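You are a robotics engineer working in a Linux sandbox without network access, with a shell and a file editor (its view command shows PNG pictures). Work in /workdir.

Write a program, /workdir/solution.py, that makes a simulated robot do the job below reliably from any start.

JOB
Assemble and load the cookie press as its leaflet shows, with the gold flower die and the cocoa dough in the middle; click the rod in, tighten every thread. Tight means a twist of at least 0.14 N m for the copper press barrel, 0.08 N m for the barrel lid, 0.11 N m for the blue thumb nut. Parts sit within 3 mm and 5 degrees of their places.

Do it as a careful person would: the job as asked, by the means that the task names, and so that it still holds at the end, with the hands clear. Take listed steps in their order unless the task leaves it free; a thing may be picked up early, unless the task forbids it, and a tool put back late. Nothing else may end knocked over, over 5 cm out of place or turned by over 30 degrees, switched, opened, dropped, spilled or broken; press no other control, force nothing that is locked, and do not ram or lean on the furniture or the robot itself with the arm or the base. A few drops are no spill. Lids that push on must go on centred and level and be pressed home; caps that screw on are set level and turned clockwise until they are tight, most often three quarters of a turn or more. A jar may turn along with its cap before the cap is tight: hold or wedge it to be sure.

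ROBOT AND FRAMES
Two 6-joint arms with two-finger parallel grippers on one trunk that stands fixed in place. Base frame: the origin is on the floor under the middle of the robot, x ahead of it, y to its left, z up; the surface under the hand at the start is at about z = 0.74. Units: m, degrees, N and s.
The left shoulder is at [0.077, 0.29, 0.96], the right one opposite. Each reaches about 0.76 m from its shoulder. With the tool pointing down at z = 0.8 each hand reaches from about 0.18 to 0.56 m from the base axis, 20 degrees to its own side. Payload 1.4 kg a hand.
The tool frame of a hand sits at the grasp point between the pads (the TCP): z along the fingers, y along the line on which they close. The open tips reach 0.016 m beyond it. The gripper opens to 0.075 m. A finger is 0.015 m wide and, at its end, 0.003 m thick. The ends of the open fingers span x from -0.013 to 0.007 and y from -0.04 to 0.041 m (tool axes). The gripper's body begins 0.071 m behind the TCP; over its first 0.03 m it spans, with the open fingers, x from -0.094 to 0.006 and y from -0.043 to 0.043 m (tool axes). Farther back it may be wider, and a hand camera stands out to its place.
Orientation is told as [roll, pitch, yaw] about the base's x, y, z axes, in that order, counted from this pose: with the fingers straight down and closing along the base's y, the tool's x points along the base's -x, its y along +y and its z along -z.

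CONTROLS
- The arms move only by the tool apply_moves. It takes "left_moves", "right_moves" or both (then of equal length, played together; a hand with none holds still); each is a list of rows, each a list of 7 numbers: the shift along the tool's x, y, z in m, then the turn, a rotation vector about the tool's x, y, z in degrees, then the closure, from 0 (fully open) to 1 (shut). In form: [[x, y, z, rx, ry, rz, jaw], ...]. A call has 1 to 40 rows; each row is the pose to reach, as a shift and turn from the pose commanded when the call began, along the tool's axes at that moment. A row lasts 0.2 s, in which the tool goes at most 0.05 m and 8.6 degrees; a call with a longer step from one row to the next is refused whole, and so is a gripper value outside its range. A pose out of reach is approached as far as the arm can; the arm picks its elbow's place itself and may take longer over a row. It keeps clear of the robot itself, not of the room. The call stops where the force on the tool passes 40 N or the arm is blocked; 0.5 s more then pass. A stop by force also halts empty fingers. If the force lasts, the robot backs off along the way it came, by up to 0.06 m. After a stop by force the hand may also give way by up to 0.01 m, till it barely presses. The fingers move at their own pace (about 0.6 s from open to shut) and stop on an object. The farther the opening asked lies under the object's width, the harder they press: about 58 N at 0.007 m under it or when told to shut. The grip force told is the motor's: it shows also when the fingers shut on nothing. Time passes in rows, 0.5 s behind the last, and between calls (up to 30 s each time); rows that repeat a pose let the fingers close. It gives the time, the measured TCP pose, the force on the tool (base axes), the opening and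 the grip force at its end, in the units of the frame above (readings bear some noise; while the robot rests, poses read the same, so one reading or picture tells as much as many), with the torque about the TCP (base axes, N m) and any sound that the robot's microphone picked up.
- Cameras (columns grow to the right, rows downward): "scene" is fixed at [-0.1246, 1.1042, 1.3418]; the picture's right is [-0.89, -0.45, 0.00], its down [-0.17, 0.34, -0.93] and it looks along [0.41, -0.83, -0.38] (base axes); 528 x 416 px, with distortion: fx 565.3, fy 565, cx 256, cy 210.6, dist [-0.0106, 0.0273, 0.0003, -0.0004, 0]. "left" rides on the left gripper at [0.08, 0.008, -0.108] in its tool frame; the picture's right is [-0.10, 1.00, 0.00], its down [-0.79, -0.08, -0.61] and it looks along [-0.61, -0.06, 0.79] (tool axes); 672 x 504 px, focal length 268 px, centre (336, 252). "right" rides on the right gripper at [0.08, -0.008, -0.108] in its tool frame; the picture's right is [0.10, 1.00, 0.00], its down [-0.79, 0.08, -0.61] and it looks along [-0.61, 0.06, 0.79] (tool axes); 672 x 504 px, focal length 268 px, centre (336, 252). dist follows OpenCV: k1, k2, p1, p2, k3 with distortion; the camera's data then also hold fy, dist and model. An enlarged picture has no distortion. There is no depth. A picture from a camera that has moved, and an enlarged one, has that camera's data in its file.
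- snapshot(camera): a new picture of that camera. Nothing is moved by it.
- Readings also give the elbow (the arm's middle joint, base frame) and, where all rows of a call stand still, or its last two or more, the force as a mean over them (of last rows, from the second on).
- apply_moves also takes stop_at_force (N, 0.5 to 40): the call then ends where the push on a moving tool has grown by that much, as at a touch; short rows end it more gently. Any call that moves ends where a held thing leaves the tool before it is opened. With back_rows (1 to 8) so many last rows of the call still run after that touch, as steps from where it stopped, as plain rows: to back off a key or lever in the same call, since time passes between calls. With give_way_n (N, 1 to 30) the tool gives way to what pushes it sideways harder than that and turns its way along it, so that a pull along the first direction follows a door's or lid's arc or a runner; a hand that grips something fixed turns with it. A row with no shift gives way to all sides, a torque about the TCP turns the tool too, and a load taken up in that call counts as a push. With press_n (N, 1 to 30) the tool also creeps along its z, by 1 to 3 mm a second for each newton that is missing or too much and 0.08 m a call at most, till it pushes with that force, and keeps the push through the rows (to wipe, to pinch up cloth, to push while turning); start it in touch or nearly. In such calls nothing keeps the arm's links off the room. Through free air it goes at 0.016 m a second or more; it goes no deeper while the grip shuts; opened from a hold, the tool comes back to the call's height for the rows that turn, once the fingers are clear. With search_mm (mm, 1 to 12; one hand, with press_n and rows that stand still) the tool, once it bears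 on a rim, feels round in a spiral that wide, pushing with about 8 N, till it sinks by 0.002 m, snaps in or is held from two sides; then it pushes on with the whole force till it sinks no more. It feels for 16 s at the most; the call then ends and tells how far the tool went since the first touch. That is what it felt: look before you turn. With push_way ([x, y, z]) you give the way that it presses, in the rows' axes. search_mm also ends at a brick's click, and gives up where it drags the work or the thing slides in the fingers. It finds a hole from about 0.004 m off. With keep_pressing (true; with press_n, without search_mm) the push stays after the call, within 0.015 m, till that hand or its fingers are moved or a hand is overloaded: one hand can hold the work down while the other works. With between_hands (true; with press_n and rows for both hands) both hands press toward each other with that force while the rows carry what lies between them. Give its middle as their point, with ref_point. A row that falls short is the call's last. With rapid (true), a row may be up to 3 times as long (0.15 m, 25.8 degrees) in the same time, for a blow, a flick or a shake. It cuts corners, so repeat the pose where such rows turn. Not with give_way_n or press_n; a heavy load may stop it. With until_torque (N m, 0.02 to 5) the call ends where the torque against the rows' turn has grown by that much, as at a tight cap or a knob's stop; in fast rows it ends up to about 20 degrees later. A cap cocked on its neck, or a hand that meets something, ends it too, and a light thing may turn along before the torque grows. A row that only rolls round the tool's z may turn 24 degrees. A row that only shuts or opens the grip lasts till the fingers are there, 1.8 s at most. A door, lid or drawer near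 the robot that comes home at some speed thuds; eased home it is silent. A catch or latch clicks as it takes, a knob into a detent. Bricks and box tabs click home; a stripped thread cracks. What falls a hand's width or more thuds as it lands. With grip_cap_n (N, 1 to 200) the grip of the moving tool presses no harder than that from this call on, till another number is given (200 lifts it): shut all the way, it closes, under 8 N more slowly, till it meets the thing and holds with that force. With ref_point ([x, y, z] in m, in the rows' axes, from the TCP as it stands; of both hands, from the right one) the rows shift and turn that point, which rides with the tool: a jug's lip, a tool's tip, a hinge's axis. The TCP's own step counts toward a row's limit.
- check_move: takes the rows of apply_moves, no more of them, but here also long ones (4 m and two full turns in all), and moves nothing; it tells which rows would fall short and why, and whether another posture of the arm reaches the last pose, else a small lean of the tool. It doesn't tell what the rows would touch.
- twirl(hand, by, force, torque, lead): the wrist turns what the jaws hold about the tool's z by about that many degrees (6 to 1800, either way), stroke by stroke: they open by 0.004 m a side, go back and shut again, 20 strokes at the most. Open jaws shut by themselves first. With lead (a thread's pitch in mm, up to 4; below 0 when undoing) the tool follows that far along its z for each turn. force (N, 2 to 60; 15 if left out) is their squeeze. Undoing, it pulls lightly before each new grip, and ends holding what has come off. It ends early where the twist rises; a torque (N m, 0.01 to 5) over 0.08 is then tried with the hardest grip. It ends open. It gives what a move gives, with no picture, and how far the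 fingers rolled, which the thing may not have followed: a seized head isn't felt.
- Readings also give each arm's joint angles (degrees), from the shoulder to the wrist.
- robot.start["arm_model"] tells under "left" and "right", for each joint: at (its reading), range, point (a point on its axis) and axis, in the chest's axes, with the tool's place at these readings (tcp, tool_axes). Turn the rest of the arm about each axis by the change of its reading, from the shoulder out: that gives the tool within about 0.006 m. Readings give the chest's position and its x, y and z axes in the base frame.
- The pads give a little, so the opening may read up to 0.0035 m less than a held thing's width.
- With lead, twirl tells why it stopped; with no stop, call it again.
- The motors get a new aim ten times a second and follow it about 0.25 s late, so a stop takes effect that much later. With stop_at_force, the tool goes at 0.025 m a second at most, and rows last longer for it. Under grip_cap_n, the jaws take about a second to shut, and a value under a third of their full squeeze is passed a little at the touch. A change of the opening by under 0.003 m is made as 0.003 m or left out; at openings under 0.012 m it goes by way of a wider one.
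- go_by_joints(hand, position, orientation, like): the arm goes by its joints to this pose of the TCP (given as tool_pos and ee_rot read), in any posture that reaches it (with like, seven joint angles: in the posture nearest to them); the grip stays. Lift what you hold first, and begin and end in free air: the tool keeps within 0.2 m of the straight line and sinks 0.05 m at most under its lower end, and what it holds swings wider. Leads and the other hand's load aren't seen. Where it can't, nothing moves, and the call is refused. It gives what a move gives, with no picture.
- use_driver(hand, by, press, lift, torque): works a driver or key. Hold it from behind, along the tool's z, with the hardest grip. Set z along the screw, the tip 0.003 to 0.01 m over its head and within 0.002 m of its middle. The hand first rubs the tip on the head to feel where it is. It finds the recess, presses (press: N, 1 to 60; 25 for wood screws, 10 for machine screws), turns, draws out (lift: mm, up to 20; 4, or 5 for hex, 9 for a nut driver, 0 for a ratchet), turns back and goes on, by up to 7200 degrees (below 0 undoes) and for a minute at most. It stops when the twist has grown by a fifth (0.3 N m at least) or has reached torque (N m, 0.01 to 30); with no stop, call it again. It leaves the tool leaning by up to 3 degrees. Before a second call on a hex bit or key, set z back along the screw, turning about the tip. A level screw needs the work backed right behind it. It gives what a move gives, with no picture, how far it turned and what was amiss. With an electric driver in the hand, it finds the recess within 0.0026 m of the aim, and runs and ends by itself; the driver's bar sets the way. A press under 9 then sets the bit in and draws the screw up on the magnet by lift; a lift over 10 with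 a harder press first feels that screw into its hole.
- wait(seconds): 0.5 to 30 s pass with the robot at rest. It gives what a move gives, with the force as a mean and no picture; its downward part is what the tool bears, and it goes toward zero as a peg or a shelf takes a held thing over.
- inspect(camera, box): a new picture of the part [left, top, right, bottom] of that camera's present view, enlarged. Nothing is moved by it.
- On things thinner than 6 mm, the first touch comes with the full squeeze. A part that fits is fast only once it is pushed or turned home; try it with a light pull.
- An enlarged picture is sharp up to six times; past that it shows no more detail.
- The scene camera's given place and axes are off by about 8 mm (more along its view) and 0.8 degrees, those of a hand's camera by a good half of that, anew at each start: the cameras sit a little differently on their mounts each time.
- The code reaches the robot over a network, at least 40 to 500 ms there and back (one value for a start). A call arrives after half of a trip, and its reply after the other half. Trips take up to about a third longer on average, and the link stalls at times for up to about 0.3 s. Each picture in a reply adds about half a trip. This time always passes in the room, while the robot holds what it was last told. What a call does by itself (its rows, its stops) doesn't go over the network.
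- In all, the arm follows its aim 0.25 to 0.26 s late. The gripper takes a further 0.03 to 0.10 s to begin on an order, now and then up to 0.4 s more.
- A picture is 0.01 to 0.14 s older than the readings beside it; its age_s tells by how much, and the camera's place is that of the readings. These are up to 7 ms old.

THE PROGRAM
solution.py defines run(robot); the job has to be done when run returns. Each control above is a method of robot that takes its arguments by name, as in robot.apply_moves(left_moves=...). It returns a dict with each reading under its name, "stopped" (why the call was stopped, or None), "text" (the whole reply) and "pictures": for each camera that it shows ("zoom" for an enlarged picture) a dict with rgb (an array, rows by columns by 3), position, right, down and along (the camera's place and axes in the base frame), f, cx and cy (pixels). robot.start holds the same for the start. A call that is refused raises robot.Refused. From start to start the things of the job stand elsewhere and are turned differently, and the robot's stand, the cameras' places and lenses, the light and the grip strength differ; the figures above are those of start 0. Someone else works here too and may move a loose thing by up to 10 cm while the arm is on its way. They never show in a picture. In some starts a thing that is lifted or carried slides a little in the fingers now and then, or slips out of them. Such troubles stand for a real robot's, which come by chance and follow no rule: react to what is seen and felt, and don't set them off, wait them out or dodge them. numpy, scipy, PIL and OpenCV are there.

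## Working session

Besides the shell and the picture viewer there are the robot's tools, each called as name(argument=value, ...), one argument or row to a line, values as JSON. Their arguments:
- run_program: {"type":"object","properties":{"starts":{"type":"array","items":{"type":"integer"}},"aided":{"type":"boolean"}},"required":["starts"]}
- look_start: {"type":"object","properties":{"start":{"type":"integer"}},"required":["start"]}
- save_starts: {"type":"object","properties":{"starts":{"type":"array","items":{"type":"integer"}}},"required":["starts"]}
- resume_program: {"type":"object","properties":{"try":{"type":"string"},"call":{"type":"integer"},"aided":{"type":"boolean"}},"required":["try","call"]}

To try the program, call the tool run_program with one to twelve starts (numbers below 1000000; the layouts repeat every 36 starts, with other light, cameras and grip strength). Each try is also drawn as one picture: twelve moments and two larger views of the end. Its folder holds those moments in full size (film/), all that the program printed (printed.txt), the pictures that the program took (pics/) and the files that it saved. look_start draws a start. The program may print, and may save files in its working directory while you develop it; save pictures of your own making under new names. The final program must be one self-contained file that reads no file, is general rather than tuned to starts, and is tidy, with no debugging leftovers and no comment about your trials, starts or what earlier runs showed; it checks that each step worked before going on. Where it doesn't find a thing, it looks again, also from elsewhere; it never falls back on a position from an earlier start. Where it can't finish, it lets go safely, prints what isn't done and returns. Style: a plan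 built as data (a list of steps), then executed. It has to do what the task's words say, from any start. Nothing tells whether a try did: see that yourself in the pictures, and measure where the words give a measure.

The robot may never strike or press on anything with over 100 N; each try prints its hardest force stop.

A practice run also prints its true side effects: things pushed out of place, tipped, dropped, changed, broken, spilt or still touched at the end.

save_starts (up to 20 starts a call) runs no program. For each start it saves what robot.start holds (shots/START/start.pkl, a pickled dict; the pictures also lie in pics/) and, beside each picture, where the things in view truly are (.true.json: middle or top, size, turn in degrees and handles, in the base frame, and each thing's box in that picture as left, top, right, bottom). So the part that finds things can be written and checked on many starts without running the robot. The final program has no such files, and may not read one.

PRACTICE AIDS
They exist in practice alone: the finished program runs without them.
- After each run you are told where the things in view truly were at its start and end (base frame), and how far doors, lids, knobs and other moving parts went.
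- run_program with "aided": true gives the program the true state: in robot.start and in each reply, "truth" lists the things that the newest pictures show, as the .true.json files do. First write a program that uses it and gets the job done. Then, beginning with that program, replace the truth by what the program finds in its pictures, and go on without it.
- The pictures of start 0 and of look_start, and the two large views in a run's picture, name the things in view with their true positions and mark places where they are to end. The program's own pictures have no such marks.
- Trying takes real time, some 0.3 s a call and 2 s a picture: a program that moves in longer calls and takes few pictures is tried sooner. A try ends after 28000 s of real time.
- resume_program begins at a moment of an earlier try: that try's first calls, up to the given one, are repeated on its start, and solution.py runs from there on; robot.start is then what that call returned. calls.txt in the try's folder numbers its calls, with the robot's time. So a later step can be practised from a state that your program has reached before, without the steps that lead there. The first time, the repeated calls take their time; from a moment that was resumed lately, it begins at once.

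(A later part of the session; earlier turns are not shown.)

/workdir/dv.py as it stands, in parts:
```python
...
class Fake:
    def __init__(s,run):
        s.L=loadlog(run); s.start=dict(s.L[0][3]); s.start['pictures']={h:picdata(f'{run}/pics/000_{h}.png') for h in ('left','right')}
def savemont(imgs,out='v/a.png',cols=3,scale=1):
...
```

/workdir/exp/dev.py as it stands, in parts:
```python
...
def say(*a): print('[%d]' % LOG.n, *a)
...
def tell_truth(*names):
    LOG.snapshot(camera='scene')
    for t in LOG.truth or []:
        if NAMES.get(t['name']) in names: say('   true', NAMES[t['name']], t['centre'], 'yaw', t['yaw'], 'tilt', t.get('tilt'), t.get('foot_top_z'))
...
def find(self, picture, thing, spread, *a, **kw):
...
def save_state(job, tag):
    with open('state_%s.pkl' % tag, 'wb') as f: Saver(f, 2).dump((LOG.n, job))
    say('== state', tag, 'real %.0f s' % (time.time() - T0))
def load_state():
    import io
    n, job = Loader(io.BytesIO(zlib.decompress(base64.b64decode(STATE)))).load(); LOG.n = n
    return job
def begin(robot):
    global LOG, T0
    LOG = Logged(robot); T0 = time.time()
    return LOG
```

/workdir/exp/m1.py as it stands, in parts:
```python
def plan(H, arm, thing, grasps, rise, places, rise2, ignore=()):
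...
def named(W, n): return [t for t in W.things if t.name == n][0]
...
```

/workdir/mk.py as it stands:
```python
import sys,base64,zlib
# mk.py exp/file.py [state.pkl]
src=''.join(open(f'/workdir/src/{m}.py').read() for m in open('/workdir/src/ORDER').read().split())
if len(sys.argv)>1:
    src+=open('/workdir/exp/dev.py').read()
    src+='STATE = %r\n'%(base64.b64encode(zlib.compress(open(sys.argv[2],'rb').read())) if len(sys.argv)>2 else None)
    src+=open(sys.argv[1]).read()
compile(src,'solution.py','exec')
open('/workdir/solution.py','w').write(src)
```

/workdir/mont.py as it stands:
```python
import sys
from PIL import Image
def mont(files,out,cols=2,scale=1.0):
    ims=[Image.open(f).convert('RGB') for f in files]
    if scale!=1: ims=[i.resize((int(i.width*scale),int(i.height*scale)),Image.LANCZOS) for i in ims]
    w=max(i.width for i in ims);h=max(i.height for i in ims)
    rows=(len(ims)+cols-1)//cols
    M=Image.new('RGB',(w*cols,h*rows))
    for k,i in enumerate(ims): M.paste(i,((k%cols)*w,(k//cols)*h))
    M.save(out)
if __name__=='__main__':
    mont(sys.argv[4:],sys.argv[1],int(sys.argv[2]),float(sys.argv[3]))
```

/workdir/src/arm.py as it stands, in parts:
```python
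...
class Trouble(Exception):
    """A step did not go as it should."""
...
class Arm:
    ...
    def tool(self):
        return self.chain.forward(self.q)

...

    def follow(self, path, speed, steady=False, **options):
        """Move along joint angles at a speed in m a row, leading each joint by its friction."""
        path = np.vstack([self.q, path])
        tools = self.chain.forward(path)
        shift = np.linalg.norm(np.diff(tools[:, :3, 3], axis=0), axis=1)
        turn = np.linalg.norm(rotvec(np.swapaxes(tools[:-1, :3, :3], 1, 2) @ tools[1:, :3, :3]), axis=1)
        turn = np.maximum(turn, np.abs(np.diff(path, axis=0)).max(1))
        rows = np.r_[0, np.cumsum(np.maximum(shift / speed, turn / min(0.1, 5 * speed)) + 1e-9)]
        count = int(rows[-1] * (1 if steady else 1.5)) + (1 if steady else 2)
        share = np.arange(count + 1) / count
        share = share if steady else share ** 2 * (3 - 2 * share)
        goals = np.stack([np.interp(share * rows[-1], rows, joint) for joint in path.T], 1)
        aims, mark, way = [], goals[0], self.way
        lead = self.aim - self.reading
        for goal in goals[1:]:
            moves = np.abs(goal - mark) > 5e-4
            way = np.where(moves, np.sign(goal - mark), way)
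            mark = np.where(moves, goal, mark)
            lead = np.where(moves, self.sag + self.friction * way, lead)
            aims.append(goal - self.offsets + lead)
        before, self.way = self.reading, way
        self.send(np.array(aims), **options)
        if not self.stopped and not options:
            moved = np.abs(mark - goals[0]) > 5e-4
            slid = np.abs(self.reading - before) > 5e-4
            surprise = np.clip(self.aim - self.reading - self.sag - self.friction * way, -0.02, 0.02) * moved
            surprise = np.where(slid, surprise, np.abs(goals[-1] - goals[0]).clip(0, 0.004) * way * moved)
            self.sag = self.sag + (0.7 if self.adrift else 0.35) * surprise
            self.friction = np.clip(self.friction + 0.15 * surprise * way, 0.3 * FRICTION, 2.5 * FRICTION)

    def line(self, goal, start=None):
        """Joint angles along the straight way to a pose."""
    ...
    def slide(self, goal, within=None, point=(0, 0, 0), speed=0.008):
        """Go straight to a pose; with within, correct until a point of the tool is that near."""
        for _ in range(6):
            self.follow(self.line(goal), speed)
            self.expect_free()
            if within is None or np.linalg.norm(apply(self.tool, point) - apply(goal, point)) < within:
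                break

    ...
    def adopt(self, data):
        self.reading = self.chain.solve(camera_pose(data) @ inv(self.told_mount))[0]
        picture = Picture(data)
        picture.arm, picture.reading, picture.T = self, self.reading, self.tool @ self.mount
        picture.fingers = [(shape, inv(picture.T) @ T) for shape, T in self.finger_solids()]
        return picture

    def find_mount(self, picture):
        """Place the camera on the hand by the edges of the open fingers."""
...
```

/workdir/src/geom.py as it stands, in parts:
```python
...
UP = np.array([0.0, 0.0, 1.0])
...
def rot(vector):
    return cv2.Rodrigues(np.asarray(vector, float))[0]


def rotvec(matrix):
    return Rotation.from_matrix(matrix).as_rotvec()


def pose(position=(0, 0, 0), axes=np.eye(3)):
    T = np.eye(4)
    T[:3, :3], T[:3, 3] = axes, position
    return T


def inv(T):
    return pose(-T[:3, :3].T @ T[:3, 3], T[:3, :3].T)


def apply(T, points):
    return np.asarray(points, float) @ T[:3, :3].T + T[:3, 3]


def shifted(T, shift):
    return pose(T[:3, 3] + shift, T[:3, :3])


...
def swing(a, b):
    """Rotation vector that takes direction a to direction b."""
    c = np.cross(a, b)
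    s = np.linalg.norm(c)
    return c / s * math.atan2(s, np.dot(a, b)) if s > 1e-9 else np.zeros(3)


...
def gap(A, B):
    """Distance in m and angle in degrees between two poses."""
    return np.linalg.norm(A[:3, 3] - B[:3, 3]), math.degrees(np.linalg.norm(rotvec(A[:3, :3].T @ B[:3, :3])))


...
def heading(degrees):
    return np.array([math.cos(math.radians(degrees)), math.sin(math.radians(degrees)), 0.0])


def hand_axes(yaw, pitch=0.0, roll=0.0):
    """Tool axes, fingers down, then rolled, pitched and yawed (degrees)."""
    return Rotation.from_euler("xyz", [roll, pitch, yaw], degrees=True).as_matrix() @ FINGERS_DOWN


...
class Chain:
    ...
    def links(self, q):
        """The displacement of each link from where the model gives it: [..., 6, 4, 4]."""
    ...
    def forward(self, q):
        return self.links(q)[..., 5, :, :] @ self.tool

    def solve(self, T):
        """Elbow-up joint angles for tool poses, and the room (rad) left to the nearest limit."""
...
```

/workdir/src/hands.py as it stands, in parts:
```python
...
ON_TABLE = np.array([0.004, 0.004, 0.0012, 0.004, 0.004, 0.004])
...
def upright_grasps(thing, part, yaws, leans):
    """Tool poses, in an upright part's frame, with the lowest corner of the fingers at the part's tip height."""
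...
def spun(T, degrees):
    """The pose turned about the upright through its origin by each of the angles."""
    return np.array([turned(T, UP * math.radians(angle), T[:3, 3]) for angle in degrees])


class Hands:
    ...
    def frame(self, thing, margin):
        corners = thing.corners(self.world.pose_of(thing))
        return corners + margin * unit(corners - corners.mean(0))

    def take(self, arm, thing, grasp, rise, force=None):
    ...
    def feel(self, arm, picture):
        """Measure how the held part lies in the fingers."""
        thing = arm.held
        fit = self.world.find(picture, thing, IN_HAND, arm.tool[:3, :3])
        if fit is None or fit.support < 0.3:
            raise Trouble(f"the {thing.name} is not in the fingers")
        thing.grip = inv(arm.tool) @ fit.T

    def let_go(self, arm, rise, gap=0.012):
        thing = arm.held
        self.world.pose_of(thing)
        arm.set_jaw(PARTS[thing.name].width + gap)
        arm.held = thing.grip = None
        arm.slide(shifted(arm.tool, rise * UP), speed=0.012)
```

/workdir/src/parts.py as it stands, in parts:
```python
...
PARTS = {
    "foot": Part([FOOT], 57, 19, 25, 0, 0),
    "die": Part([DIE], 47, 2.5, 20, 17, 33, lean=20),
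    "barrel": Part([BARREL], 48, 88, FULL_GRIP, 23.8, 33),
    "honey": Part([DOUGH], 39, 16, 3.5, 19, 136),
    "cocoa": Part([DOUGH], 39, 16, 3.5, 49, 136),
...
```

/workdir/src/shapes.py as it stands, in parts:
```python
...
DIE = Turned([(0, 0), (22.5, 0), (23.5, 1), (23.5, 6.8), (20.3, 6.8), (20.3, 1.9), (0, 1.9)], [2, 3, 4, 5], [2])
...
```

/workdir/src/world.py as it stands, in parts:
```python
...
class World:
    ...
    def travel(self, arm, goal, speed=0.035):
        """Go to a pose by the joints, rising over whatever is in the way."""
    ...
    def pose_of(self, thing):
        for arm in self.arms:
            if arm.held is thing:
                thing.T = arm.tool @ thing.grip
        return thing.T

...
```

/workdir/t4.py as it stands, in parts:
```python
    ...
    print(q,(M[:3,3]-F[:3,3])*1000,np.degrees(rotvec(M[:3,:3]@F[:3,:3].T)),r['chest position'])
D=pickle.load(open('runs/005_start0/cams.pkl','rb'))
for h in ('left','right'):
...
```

View /workdir/v/a.png

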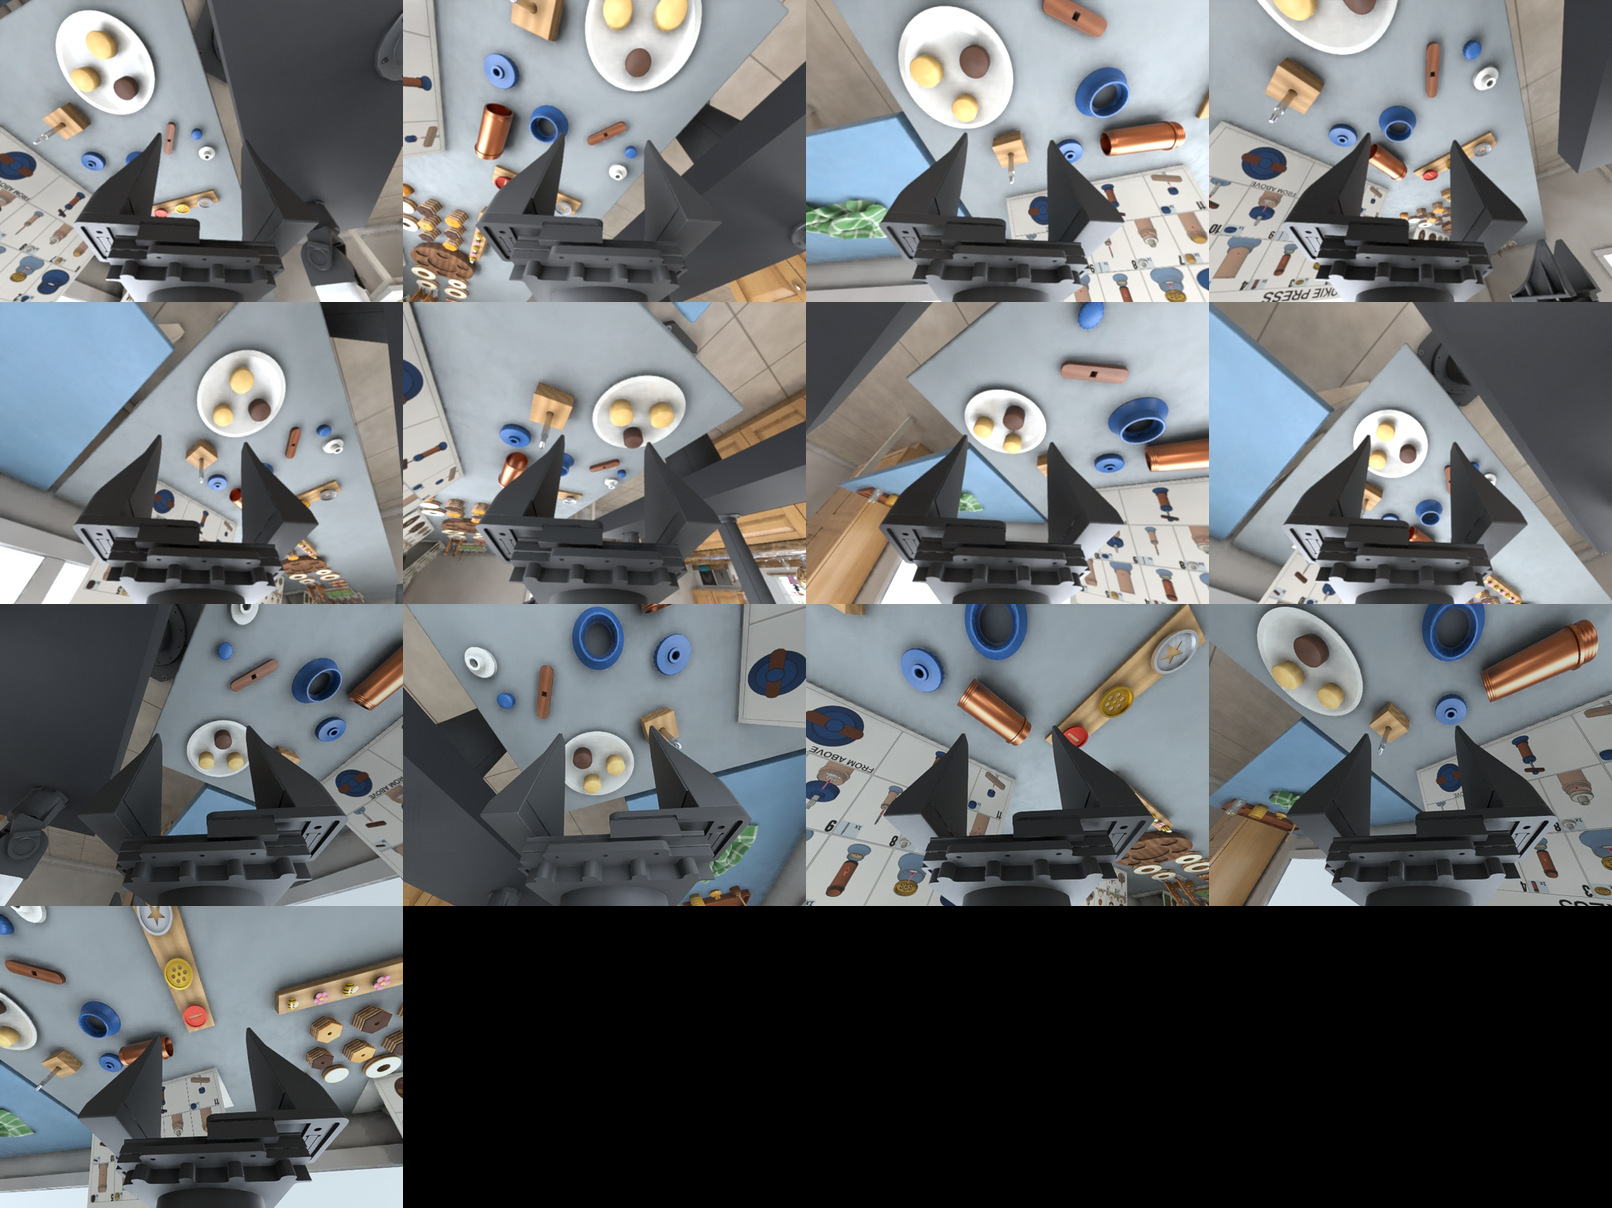

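```bash
cd /workdir && cat >> dv.py <<'E'
class Loader(pickle.Unpickler):
    def persistent_load(self, p):
        return None if p[0] in('robot','none') else PARTS[p[1]] if p[0] == 'part' else globals()[p[1]]
def loadstate(f): return Loader(open(f,'rb')).load()[1]
E
cat > t8.py <<'E'
from dv import *
H=loadstate('runs/011_start0/state_survey.pkl'); W=H.world
D=pickle.load(open('runs/005_start0/cams.pkl','rb'))
for arm in W.arms:
    E=[e for e in D if e[0]==arm.side and e[5]>0.38 and e[7]>=5]
    q=np.array([arm.chain.solve(e[3]@inv(arm.told_mount))[0] for e in E]); C=np.array([e[4] for e in E])
    P=arm.chain.forward(q+arm.offsets)@arm.mount
    dR=np.degrees(rotvec(P[:,:3,:3]@C[:,:3,:3].transpose(0,2,1))); a=np.array([0,0,0.15,1]); dp=((P@a)-(C@a))[:,:3]*1000
    print(arm.side,'mount',(arm.mount[:3,3]-arm.told_mount[:3,3])*1000,np.degrees(rotvec(arm.mount[:3,:3]@arm.told_mount[:3,:3].T)))
    print(' rot mean',dR.mean(0),'sd',dR.std(0),'pos mean',dp.mean(0),'sd',dp.std(0))
    print(' q range',np.degrees(q.min(0)),np.degrees(q.max(0)))
    # richer models on the known camera poses
    Lk=arm.chain.links(q); c=arm.chain
    pts=[(1,(c.points[1]+c.points[2])/2,1.4),(2,(c.points[2]+c.points[3])/2,1.0),(3,(c.points[3]+c.wrist)/2,.45),(4,c.wrist,.4),(5,apply(c.tool,[-0.035,0,-0.1]),.9)]
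    t=np.zeros(q.shape)
    for j in range(6):
        ax=Lk[:,j,:3,:3]@c.axes[j]; p=Lk[:,j,:3,:3]@c.points[j]+Lk[:,j,:3,3]
        for k,Pt,m in pts:
            if k>=j: t[:,j]+=(np.cross(Lk[:,k,:3,:3]@Pt+Lk[:,k,:3,3]-p,[0,0,-9.81*m])*ax).sum(1)
    print(' tau mean',t.mean(0),'sd',t.std(0))
    arm.mount=arm.told_mount; f=Fake('runs/011_start0'); arm.width=0.0751; arm.find_mount(arm.adopt(f.start['pictures'][arm.side])); M=arm.mount
    for name,use in (('offsets+mountrot',[1,1,0,0,0,0]),('+base',[1,1,1,0,0,0]),('+sag',[1,1,0,1,0,0]),('+mountpos',[1,1,0,0,1,0]),('+gain',[1,1,0,0,0,1]),('sag+gain',[1,1,0,1,0,1]),('all',[1,1,1,1,1,1])):
        mask=np.repeat(use,[6,3,6,6,3,6])
        def res(x):
            x=x*mask; P=pose(x[9:12],rot(x[12:15]))@c.forward(q+x[:6]+x[15:21]*t+x[24:30]*(q-q.mean(0)))@pose(x[21:24],rot(x[6:9]))@M
            return ((P@a)-(C@a))[:,:3],rotvec(P[:,:3,:3]@C[:,:3,:3].transpose(0,2,1))
        a=np.array([0,0,0.25,1])
        x=optimize.least_squares(lambda x:np.r_[res(x)[0].ravel()/0.001,res(x)[1].ravel()/0.004,x/0.03],np.zeros(30),loss='soft_l1').x*mask
        print(' ',name,np.sqrt((res(x)[0]**2).mean(0))*1000,np.degrees(np.sqrt((res(x)[1]**2).mean(0))),'dq',np.degrees(x[:6]),'mr',np.degrees(x[6:9]),*[s for s,u in zip((('base',x[9:12]*1000,np.degrees(x[12:15])),('sag',np.degrees(x[15:21])),('mp',x[21:24]*1000),('gain',x[24:30]*100)),use[2:]) if u])
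E
python3 t8.py | sed 's/array//g'
```

```text
left mount [-6.66 -1.04  2.29] [ 0.38 -0.24  0.08]
 rot mean [-0.29  0.76 -0.59] sd [0.28 0.28 0.13] pos mean [ 4.91 -6.55  1.41] sd [1.94 1.15 1.18]
 q range [ -0.28  -7.03  74.13  37.1   69.08 -85.04] [ 51.45  37.95 124.27  76.95 115.27 102.32]
 tau mean [ 0.    8.39  5.63  0.19  0.04 -0.  ] sd [0.   1.45 0.21 0.24 0.14 0.02]
  offsets+mountrot [1.2  1.03 1.79] [0.34 0.29 0.16] dq [-0.11 -1.24  1.37 -1.11 -1.06 -2.08] mr [ 0.26  0.08 -0.1 ]
  +base [0.98 0.97 0.89] [0.26 0.27 0.14] dq [-0.29  0.42  0.7  -1.47 -1.67 -2.84] mr [ 0.29  0.07 -0.66] ('base', ([10.46,  6.32,  0.36]), ([ 0.34, -0.85,  0.14]))
  +sag [0.9  0.8  1.34] [0.37 0.26 0.17] dq [-0.09 -2.43  0.59 -1.27 -1.12 -2.4 ] mr [ 0.17  0.12 -0.46] ('sag', ([0.  , 0.13, 0.15, 0.57, 0.78, 0.4 ]))
  +mountpos [0.92 0.9  1.65] [0.34 0.3  0.16] dq [-0.07 -0.99  1.78 -1.77 -1.07 -0.97] mr [0.26 0.13 0.97] ('mp', ([-0.25,  1.  , -3.45]))
  +gain [1.   0.84 1.34] [0.37 0.27 0.17] dq [-0.1  -1.32  1.44 -1.15 -1.1  -2.42] mr [ 0.18  0.06 -0.46] ('gain', ([ 0.09,  0.57, -1.09, -1.93, -0.69,  0.02]))
  sag+gain [0.91 0.79 1.34] [0.37 0.26 0.17] dq [-0.08 -1.63  0.57 -1.28 -1.12 -2.47] mr [ 0.17  0.12 -0.52] ('sag', ([-0.  ,  0.03,  0.16,  0.64,  0.7 ,  0.57])) ('gain', ([ 0.09,  1.01, -0.32, -0.11, -0.02,  0.02]))
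  all [0.71 0.76 0.85] [0.22 0.25 0.13] dq [-0.36 -0.13 -0.11 -0.83 -1.68 -1.11] mr [0.27 0.11 1.11] ('base', ([16.96,  2.18, -2.69]), ([ 0.09, -1.31,  0.1 ])) ('sag', ([ 0.  ,  0.13,  0.01,  0.48, -0.  ,  0.04])) ('mp', ([-0.53,  1.59, -0.77])) ('gain', ([-0.56, -1.64, -0.06, -0.11, -1.09,  0.02]))
right mount [ 3.63 -1.37  1.45] [ 0.13  0.08 -0.18]
 rot mean [-0.04  0.4  -0.6 ] sd [0.33 0.38 0.15] pos mean [ 1.31 -4.53  2.5 ] sd [1.39 1.74 0.99]
 q range [ 17.98   5.64  29.27  32.82  62.32 -48.09] [ 64.43  60.39 112.5   77.82 111.43 108.03]
 tau mean [ 0.   11.11  5.85  0.37  0.06 -0.01] sd [0.   1.73 0.15 0.17 0.11 0.01]
  offsets+mountrot [1.34 1.34 1.08] [0.37 0.38 0.17] dq [ 0.3   0.78 -0.97  0.89  1.6  -2.35] mr [-0.05 -0.22 -0.53]
  +base [1.14 1.1  0.73] [0.3  0.38 0.15] dq [ 0.05  0.93  0.09  0.69  1.2  -2.59] mr [-0.1  -0.27 -0.07] ('base', ([18.42,  5.78, -0.05]), ([ 0.26, -1.  ,  0.34]))
  +sag [1.33 1.29 0.9 ] [0.35 0.38 0.17] dq [ 0.34  0.99 -2.84  0.82  1.67 -2.57] mr [-0.07 -0.23 -0.27] ('sag', ([ 0.  , -0.01,  0.3 ,  0.47, -0.46, -0.23]))
  +mountpos [1.35 1.32 1.09] [0.37 0.39 0.17] dq [ 0.31  0.77 -0.9   0.83  1.6  -1.43] mr [-0.05 -0.2  -1.43] ('mp', ([-0.29, -0.72, -0.24]))
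  +gain [1.18 1.11 0.98] [0.4  0.36 0.2 ] dq [ 0.32  0.99 -1.35  1.15  1.62 -2.47] mr [-0.07 -0.27 -0.39] ('gain', ([-0.45,  0.19,  0.29, -0.63, -0.01, -0.  ]))
  sag+gain [1.18 1.14 0.87] [0.37 0.37 0.19] dq [ 0.35  0.39 -3.53  0.95  1.67 -2.54] mr [-0.1  -0.26 -0.3 ] ('sag', ([ 0.  ,  0.06,  0.35,  0.81, -0.27, -0.34])) ('gain', ([-0.45,  0.51,  1.48,  1.62, -0.26, -0.01]))
  all [1.09 1.01 0.63] [0.26 0.36 0.13] dq [ 0.01  0.23  0.14  0.82  1.3  -1.33] mr [-0.12 -0.3  -1.32] ('base', ([26.92, 18.51,  1.89]), ([ 0.95, -1.46,  0.42])) ('sag', ([0.  , 0.09, 0.01, 0.88, 0.92, 0.57])) ('mp', ([ 0.15, -1.11,  1.96])) ('gain', ([ 0.31, -0.06,  0.56,  0.76, -1.1 ,  0.02]))
```

```bash
cd /workdir && cat >> src/hands.py <<'E'

    def lower(self, arm, depth, push=0.004, step=0.006):
        """Go down by up to depth, in steps, until the hand lags by push. Gives the way left."""
        top = arm.tool
        for gone in np.linspace(0, depth, int(depth / step) + 2)[1:]:
            arm.follow(arm.line(shifted(top, -gone * UP)), 0.003, learn=False)
            if arm.stopped or apply(arm.tool, [0, 0, 0])[2] - (top[2, 3] - gone) > push:
                break
        return arm.tool[2, 3] - (top[2, 3] - depth)

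    def centre(self, arm, press, height, within=0.0006):
        """Bring the held part, upright, over the press's axis with its bottom at a height, by looking at both."""
        thing = arm.held
        for _ in range(7):
            picture = arm.picture(np.vstack([self.frame(thing, 0.004), self.frame(press, 0.006)]))
            self.feel(arm, picture)
            fit = self.world.find(picture, press, ON_TABLE * [0.6, 0.6, 1, 1, 1, 1])
            if fit is None or fit.support < 0.3:
                raise Trouble("the press is not where it was")
            press.T = fit.T
            now = self.world.pose_of(thing)
            goal = pose(apply(press.T, [0, 0, height]), rot(swing(now[:3, 2], UP)) @ now[:3, :3])
            miss = goal[:3, 3] - now[:3, 3]
            if np.linalg.norm(miss * [1, 1, 0.3]) < within and gap(goal, now)[1] < 1.0:
                return
            arm.slide(goal @ inv(thing.grip), within=within, point=thing.grip[:3, 3])
        raise Trouble(f"the {thing.name} could not be centred")


def lying_grasps(slants):
    """Tool poses across a lying barrel, whose x points down; a slant leans the fingers toward its collar."""
    grasps = []
    for slant in np.radians(slants):
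        along = np.array([math.cos(slant), 0, -math.sin(slant)])
        for side in (-1, 1):
            across = np.array([0, side, 0])
            grasps.append(pose([0, 0, 0.078] - 0.004 * along, np.array([np.cross(across, along), across, along]).T))
    return np.array(grasps)
E
sed -i 's/def follow(self, path, speed, steady=False, \*\*options)/def follow(self, path, speed, steady=False, learn=True, **options)/; s/if not self.stopped and not options:/if learn and not self.stopped and not options:/' src/arm.py
sed -n '1,/^def run/p' exp/m1.py | head -n -1 > exp/common.py
cat exp/common.py - > exp/m2.py <<'E'
def run(robot):
    robot = begin(robot); H = load_state(); W = H.world; arm = W.left
    foot = named(W, 'foot'); die = named(W, 'die'); b = named(W, 'barrel')
    for t in W.things:
        if t.name in ('barrel', 'rod', 'plate', 'die holder', 'rod holder'): t.T = shifted(t.T, [0.001, -0.005, 0])
    Y = range(0, 360, 10)
    G, D = plan(H, arm, die, upright_grasps(die, PARTS['die'], Y, (0, 10, 20)), 0.02, spun(shifted(foot.T, 0.036 * UP), Y), 0.02, ignore=(foot, named(W, 'die holder')))
    H.take(arm, die, G, 0.02); say('width', arm.width, arm.squeeze)
    arm.slide(shifted(arm.tool, 0.03 * UP))
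    W.travel(arm, shifted(D, 0.012 * UP) @ inv(die.grip))
    H.centre(arm, foot, 0.037); tell_truth('foot', 'die')
    say('left', H.lower(arm, W.pose_of(die)[2, 3] - foot.T[2, 3] - 0.031) * 1000, arm.force); tell_truth('foot', 'die')
    H.let_go(arm, 0.03); say(arm.text.split('\n')[-2:]); tell_truth('foot', 'die')
    die.T = shifted(foot.T, 0.017 * UP); H.spot(arm, die)
    W.things.remove(die); foot.body.append((DIE, pose(0.017 * UP)))
    save_state(H, 'die')
    b.T = pose([0.525, 0.194, 0.7652], rot(UP * math.radians(-90)) @ rot([0, math.radians(91.5), 0])) @ pose([0, 0, -0.056])
    spot = pose([0.46, 0.12, 0.74])
    G, D = plan(H, arm, b, lying_grasps(range(10, 71, 5)), 0.05, spun(spot, Y), 0.03)
    arm.jaw = 0.1; W.travel(arm, shifted(b.T @ G, 0.05 * UP)); H.spot(arm, b, np.array([.005, .005, .001, .02, .02, .04]))
    H.take(arm, b, G, 0.05); say('width', arm.width, arm.squeeze)
    arm.slide(shifted(arm.tool, 0.06 * UP)); H.feel(arm, arm.picture(H.frame(b, 0.005)))
    W.travel(arm, shifted(D, 0.03 * UP) @ inv(b.grip)); H.feel(arm, arm.picture(H.frame(b, 0.005)))
    arm.slide(shifted(D, 0.004 * UP) @ inv(b.grip), within=0.001); tell_truth('barrel')
    say('left', H.lower(arm, 0.007) * 1000, arm.force); tell_truth('barrel')
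    H.let_go(arm, 0.06, 0.02); tell_truth('barrel'); b.T = pose([*b.T[:2, 3], 0.74]); H.spot(arm, b)
    save_state(H, 'stood')
    for yaw, h in ((-20, 0.10), (-80, 0.135), (40, 0.15)):
        W.travel(arm, pose(b.T[:3, 3] + h * UP - 0.06 * heading(yaw), hand_axes(yaw, -15))); H.spot(arm, b)
    save_state(H, 'looked')
E
python3 mk.py exp/m2.py runs/011_start0/state_foot.pkl; tail -3 runs/011_start0/calls.txt
```

```text
61 143.7 s apply_moves
62 143.8 s inspect
63 144.2 s snapshot
```

resume_program(
  try="011_start0",
  call=63,
  aided=true,
)

```text
start 0: the program ran to its end; ended at 240 s after 62 calls; force stops 0; side effects: none; picture: runs/012_start0/film.png
truly, at the start (base frame, m): cookie press foot middle [0.433, 0.132, 0.756], turned 97.0 degrees; flower die middle [0.393, 0.33, 0.763], turned -88.0 degrees; honey dough round middle [0.402, -0.089, 0.759], turned -92.0 degrees; cocoa dough round middle [0.342, -0.051, 0.759], turned -92.0 degrees; honey dough round middle [0.34, -0.122, 0.759], turned -92.0 degrees; press piston middle [0.25, 0.153, 0.753], turned 9.0 degrees; press handle middle [0.322, 0.085, 0.746], turned 58.0 degrees; copper press barrel middle [0.524, 0.199, 0.765], turned -90.0 degrees; piston rod middle [0.506, -0.034, 0.795], turned -83.0 degrees; barrel lid middle [0.543, 0.08, 0.751], turned -148.0 degrees; blue thumb nut middle [0.255, 0.093, 0.748], turned -69.0 degrees; dough plate middle [0.362, -0.088, 0.746], turned -92.0 degrees; star die middle [0.313, 0.327, 0.763], turned -88.0 degrees; rod holder middle [0.506, -0.034, 0.756], turned -83.0 degrees; die holder middle [0.393, 0.33, 0.75], turned -88.0 degrees; ribbon die middle [0.473, 0.334, 0.763], turned -88.0 degrees
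truly, at the end (base frame, m): 
[63] plan die 1.59 [0. 0. 2.] [  0.02  -0.38 -40.  ]
[65]   find die sup 0.82 seen 405 shift [4.05 0.08 0.61] turn [-0.    0.24 -0.  ]
[72] width 0.0462 16.0
[75]   find die sup 0.88 seen 389 shift [-0.14  0.15  0.15] turn [ 0.37  0.47 -0.  ]
[75]   find foot sup 0.82 seen 423 shift [-0.53 -1.11 -0.54] turn [-0.05  0.05  0.  ]
[82]   find die sup 0.85 seen 390 shift [-0.02  0.02  0.05] turn [ 0.05 -0.    0.  ]
[82]   find foot sup 0.84 seen 413 shift [0.56 0.66 0.14] turn [-0.04 -0.02  0.  ]
[85]   find die sup 0.88 seen 389 shift [-0.    0.    0.01] turn [ 0.01  0.05 -0.  ]
[85]   find foot sup 0.88 seen 403 shift [-0.16  0.39 -0.29] turn [ 0.07  0.07 -0.  ]
[86]    true foot [0.345, 0.196, 0.756] yaw 90.0 tilt 0 [0.74, 0.773]
[86]    true die [0.345, 0.196, 0.779] yaw -130.0 tilt 1 [0.775, 0.783]
[88] left 0.3104549439326698 [-0.2  0.2  1.1]
[89]    true foot [0.345, 0.196, 0.756] yaw 90.0 tilt 0 [0.74, 0.773]
[89]    true die [0.345, 0.196, 0.773] yaw -130.0 tilt 1 [0.769, 0.777]
[91] ['chest position: [-0.0, -0.0002, 0.9601]', 'chest axes: [[1.0, 0.0, 0.0], [0.0, 1.0, 0.0], [0.0, 0.0, 1.0]]']
[92]    true foot [0.345, 0.196, 0.756] yaw 90.0 tilt 0 [0.74, 0.773]
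[92]    true die [0.345, 0.196, 0.76] yaw -130.0 tilt 0 [0.757, 0.764]
[93]   find die sup 0.75 seen 314 shift [-0.48  0.03  2.68] turn [-0.02 -0.03  0.  ]
[93] == state die real 38 s
[93] plan barrel 18.62 [  0.  -26.5  90. ] [-0. 65. 80.]
[95]   find barrel sup 0.72 seen 462 shift [ 1.69  0.7  -0.63] turn [ 0.1   0.07 -0.93]
[97]   find barrel sup 0.72 seen 457 shift [-0.5   0.09 -0.13] turn [ 0.03 -0.   -0.01]
[104] width 0.0474 57.8
[106]   find barrel sup 0.57 seen 414 shift [ 0.56 -1.52  0.49] turn [ 0.25 -0.05 -0.44]
[108]   find barrel sup 0.68 seen 416 shift [-0.02 -0.18 -1.19] turn [-0.19  0.02  0.01]
[112]    true barrel [0.455, 0.127, 0.799] yaw 80.0 tilt 179 [0.742, 0.856]
[114] left 2.921162637448127 [-1.7 -0.5  0.6]
[115]    true barrel [0.454, 0.126, 0.796] yaw 80.0 tilt 180 [0.74, 0.852]
[119]   find barrel sup 0.56 seen 495 shift [-0.02 -0.95 -0.68] turn [ 0.17  0.51 -0.  ]
[119] == state stood real 84 s
[121]   find barrel sup 0.75 seen 544 shift [ 1.08 -2.65  0.67] turn [-0.24 -0.28  0.  ]
[123]   find barrel sup 0.68 seen 533 shift [-1.05  2.57 -0.02] turn [ 0.12  0.28 -0.  ]
[125]   find barrel sup 0.73 seen 539 shift [-0.69 -1.38  0.49] turn [ 0.05 -0.34 -0.  ]
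[125] == state looked real 100 s
```

```bash
cd /workdir && ls runs/012_start0 runs/012_start0/pics | tr '\n' ' '; python3 mont.py v/a.png 4 0.6 runs/012_start0/fit_{085,093,097,106,108,121,123,125}.jpg; ls runs/003_start0/pics runs/004_start0/pics | tr '\n' ' '
```

```text
runs/012_start0: calls.txt film film.png fit_065.jpg fit_075.jpg fit_082.jpg fit_085.jpg fit_093.jpg fit_095.jpg fit_097.jpg fit_106.jpg fit_108.jpg fit_119.jpg fit_121.jpg fit_123.jpg fit_125.jpg log.pkl pics printed.txt solution.py state_die.pkl state_looked.pkl state_stood.pkl  runs/012_start0/pics: 080_scene.json 080_scene.png 082_zoom.json 082_zoom.png 094_zoom.json 094_zoom.png 101_zoom.json 101_zoom.png 105_zoom.json 105_zoom.png 106_scene.json 106_scene.png 109_scene.json 109_scene.png 112_scene.json 112_scene.png 113_zoom.json 113_zoom.png 115_zoom.json 115_zoom.png 118_zoom.json 118_zoom.png 128_zoom.json 128_zoom.png 130_zoom.json 130_zoom.png 135_scene.json 135_scene.png 138_scene.json 138_scene.png 141_scene.json 141_scene.png 142_zoom.json 142_zoom.png 144_zoom.json 144_zoom.png 147_zoom.json 147_zoom.png 149_zoom.json 149_zoom.png runs/003_start0/pics: 000_left.json 000_left.png 000_right.json 000_right.png 000_scene.json 000_scene.png 001_zoom.json 001_zoom.png 002_zoom.json 002_zoom.png 003_zoom.json 003_zoom.png 004_zoom.json 004_zoom.png 005_zoom.json 005_zoom.png 006_zoom.json 006_zoom.png 007_zoom.json 007_zoom.png 008_zoom.json 008_zoom.png 009_zoom.json 009_zoom.png 010_zoom.json 010_zoom.png 011_zoom.json 011_zoom.png 012_zoom.json 012_zoom.png  runs/004_start0/pics: 000_left.json 000_left.png 000_right.json 000_right.png 000_scene.json 000_scene.png 005_left.json 005_left.png 006_zoom.json 006_zoom.png 
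```

View /workdir/v/a.png

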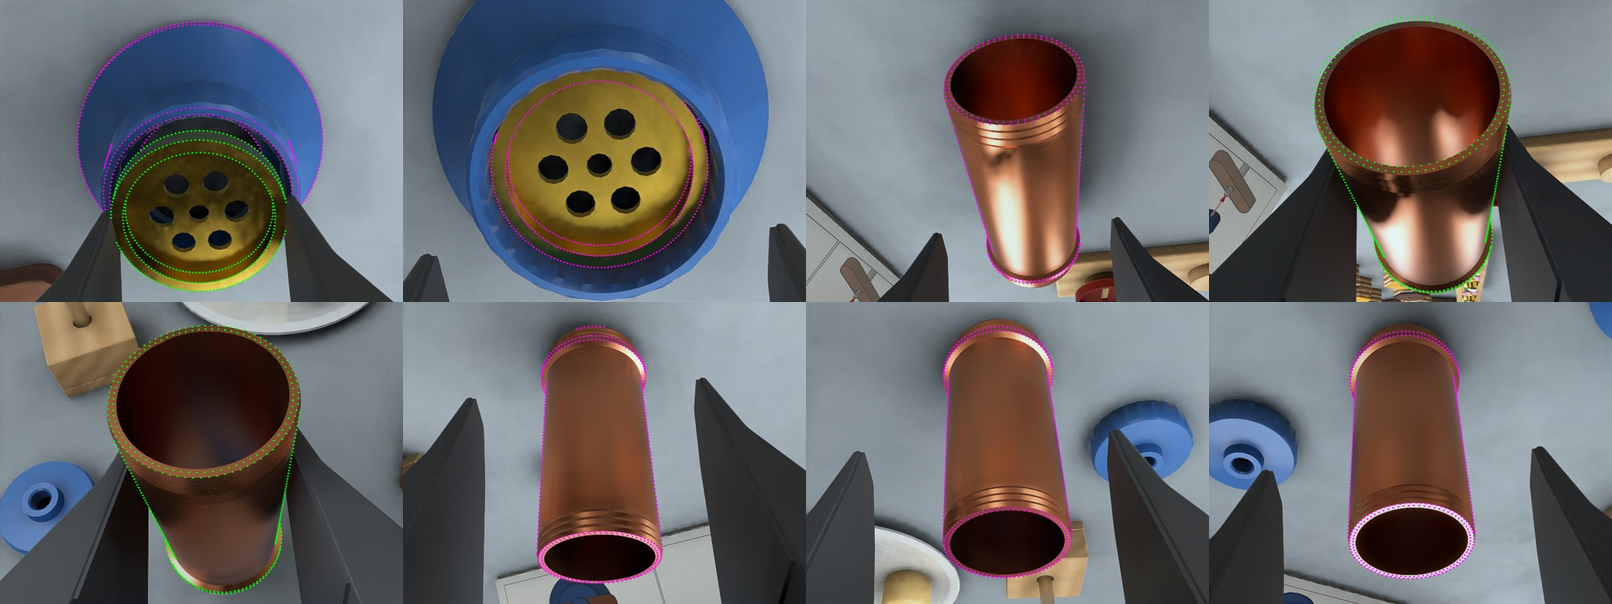

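```bash
cd /workdir && tail -2 runs/012_start0/calls.txt; head -2 runs/012_start0/calls.txt; python3 mont.py v/a.png 4 0.6 runs/003_start0/pics/*zoom.png
```

```text
124 240.2 s apply_moves
125 240.3 s inspect
1 4.1 s apply_moves
2 8.3 s apply_moves
```

View /workdir/v/a.png

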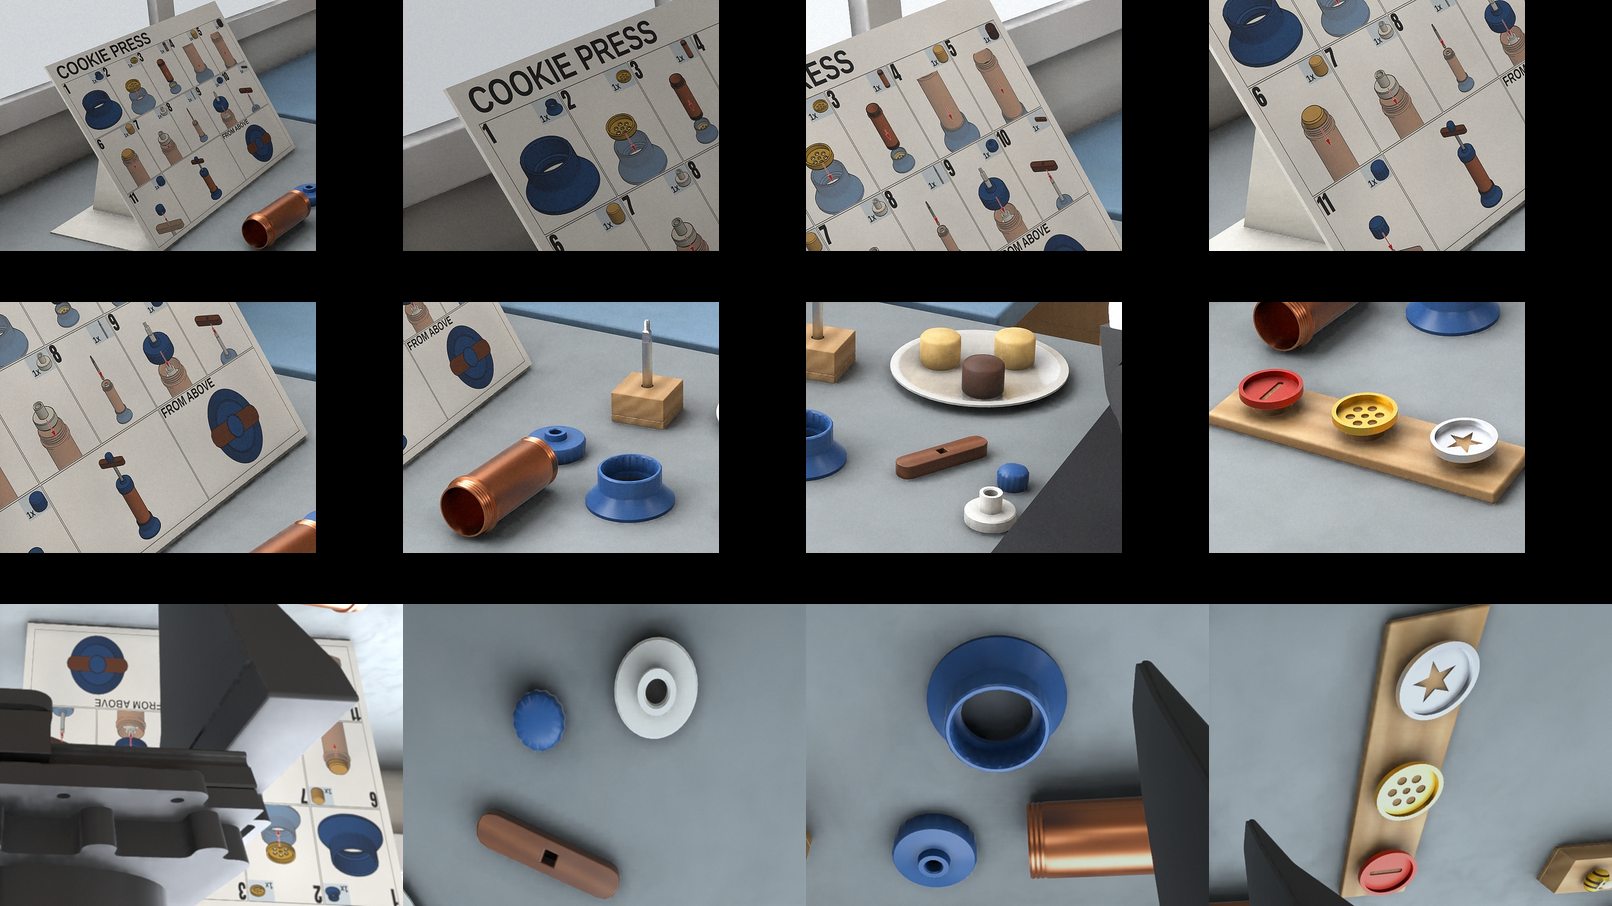

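```bash
cd /workdir && python3 - <<'E'
from PIL import Image
a=Image.open('runs/003_start0/pics/003_zoom.png'); b=Image.open('runs/003_start0/pics/004_zoom.png'); c=Image.open('runs/004_start0/pics/006_zoom.png')
print(a.size)
M=Image.new('RGB',(1600,1100))
M.paste(a.crop((70,60,310,260)).resize((780,650),Image.LANCZOS),(0,0))
M.paste(b.crop((110,110,350,310)).resize((780,650),Image.LANCZOS),(790,0))
M.paste(c.rotate(180).resize((600,450)),(0,650))
M.paste(Image.open('runs/004_start0/pics/005_left.png').rotate(180).resize((600,450)),(610,650))
M.save('v/a.png')
E
```

```text
(528, 419)
```

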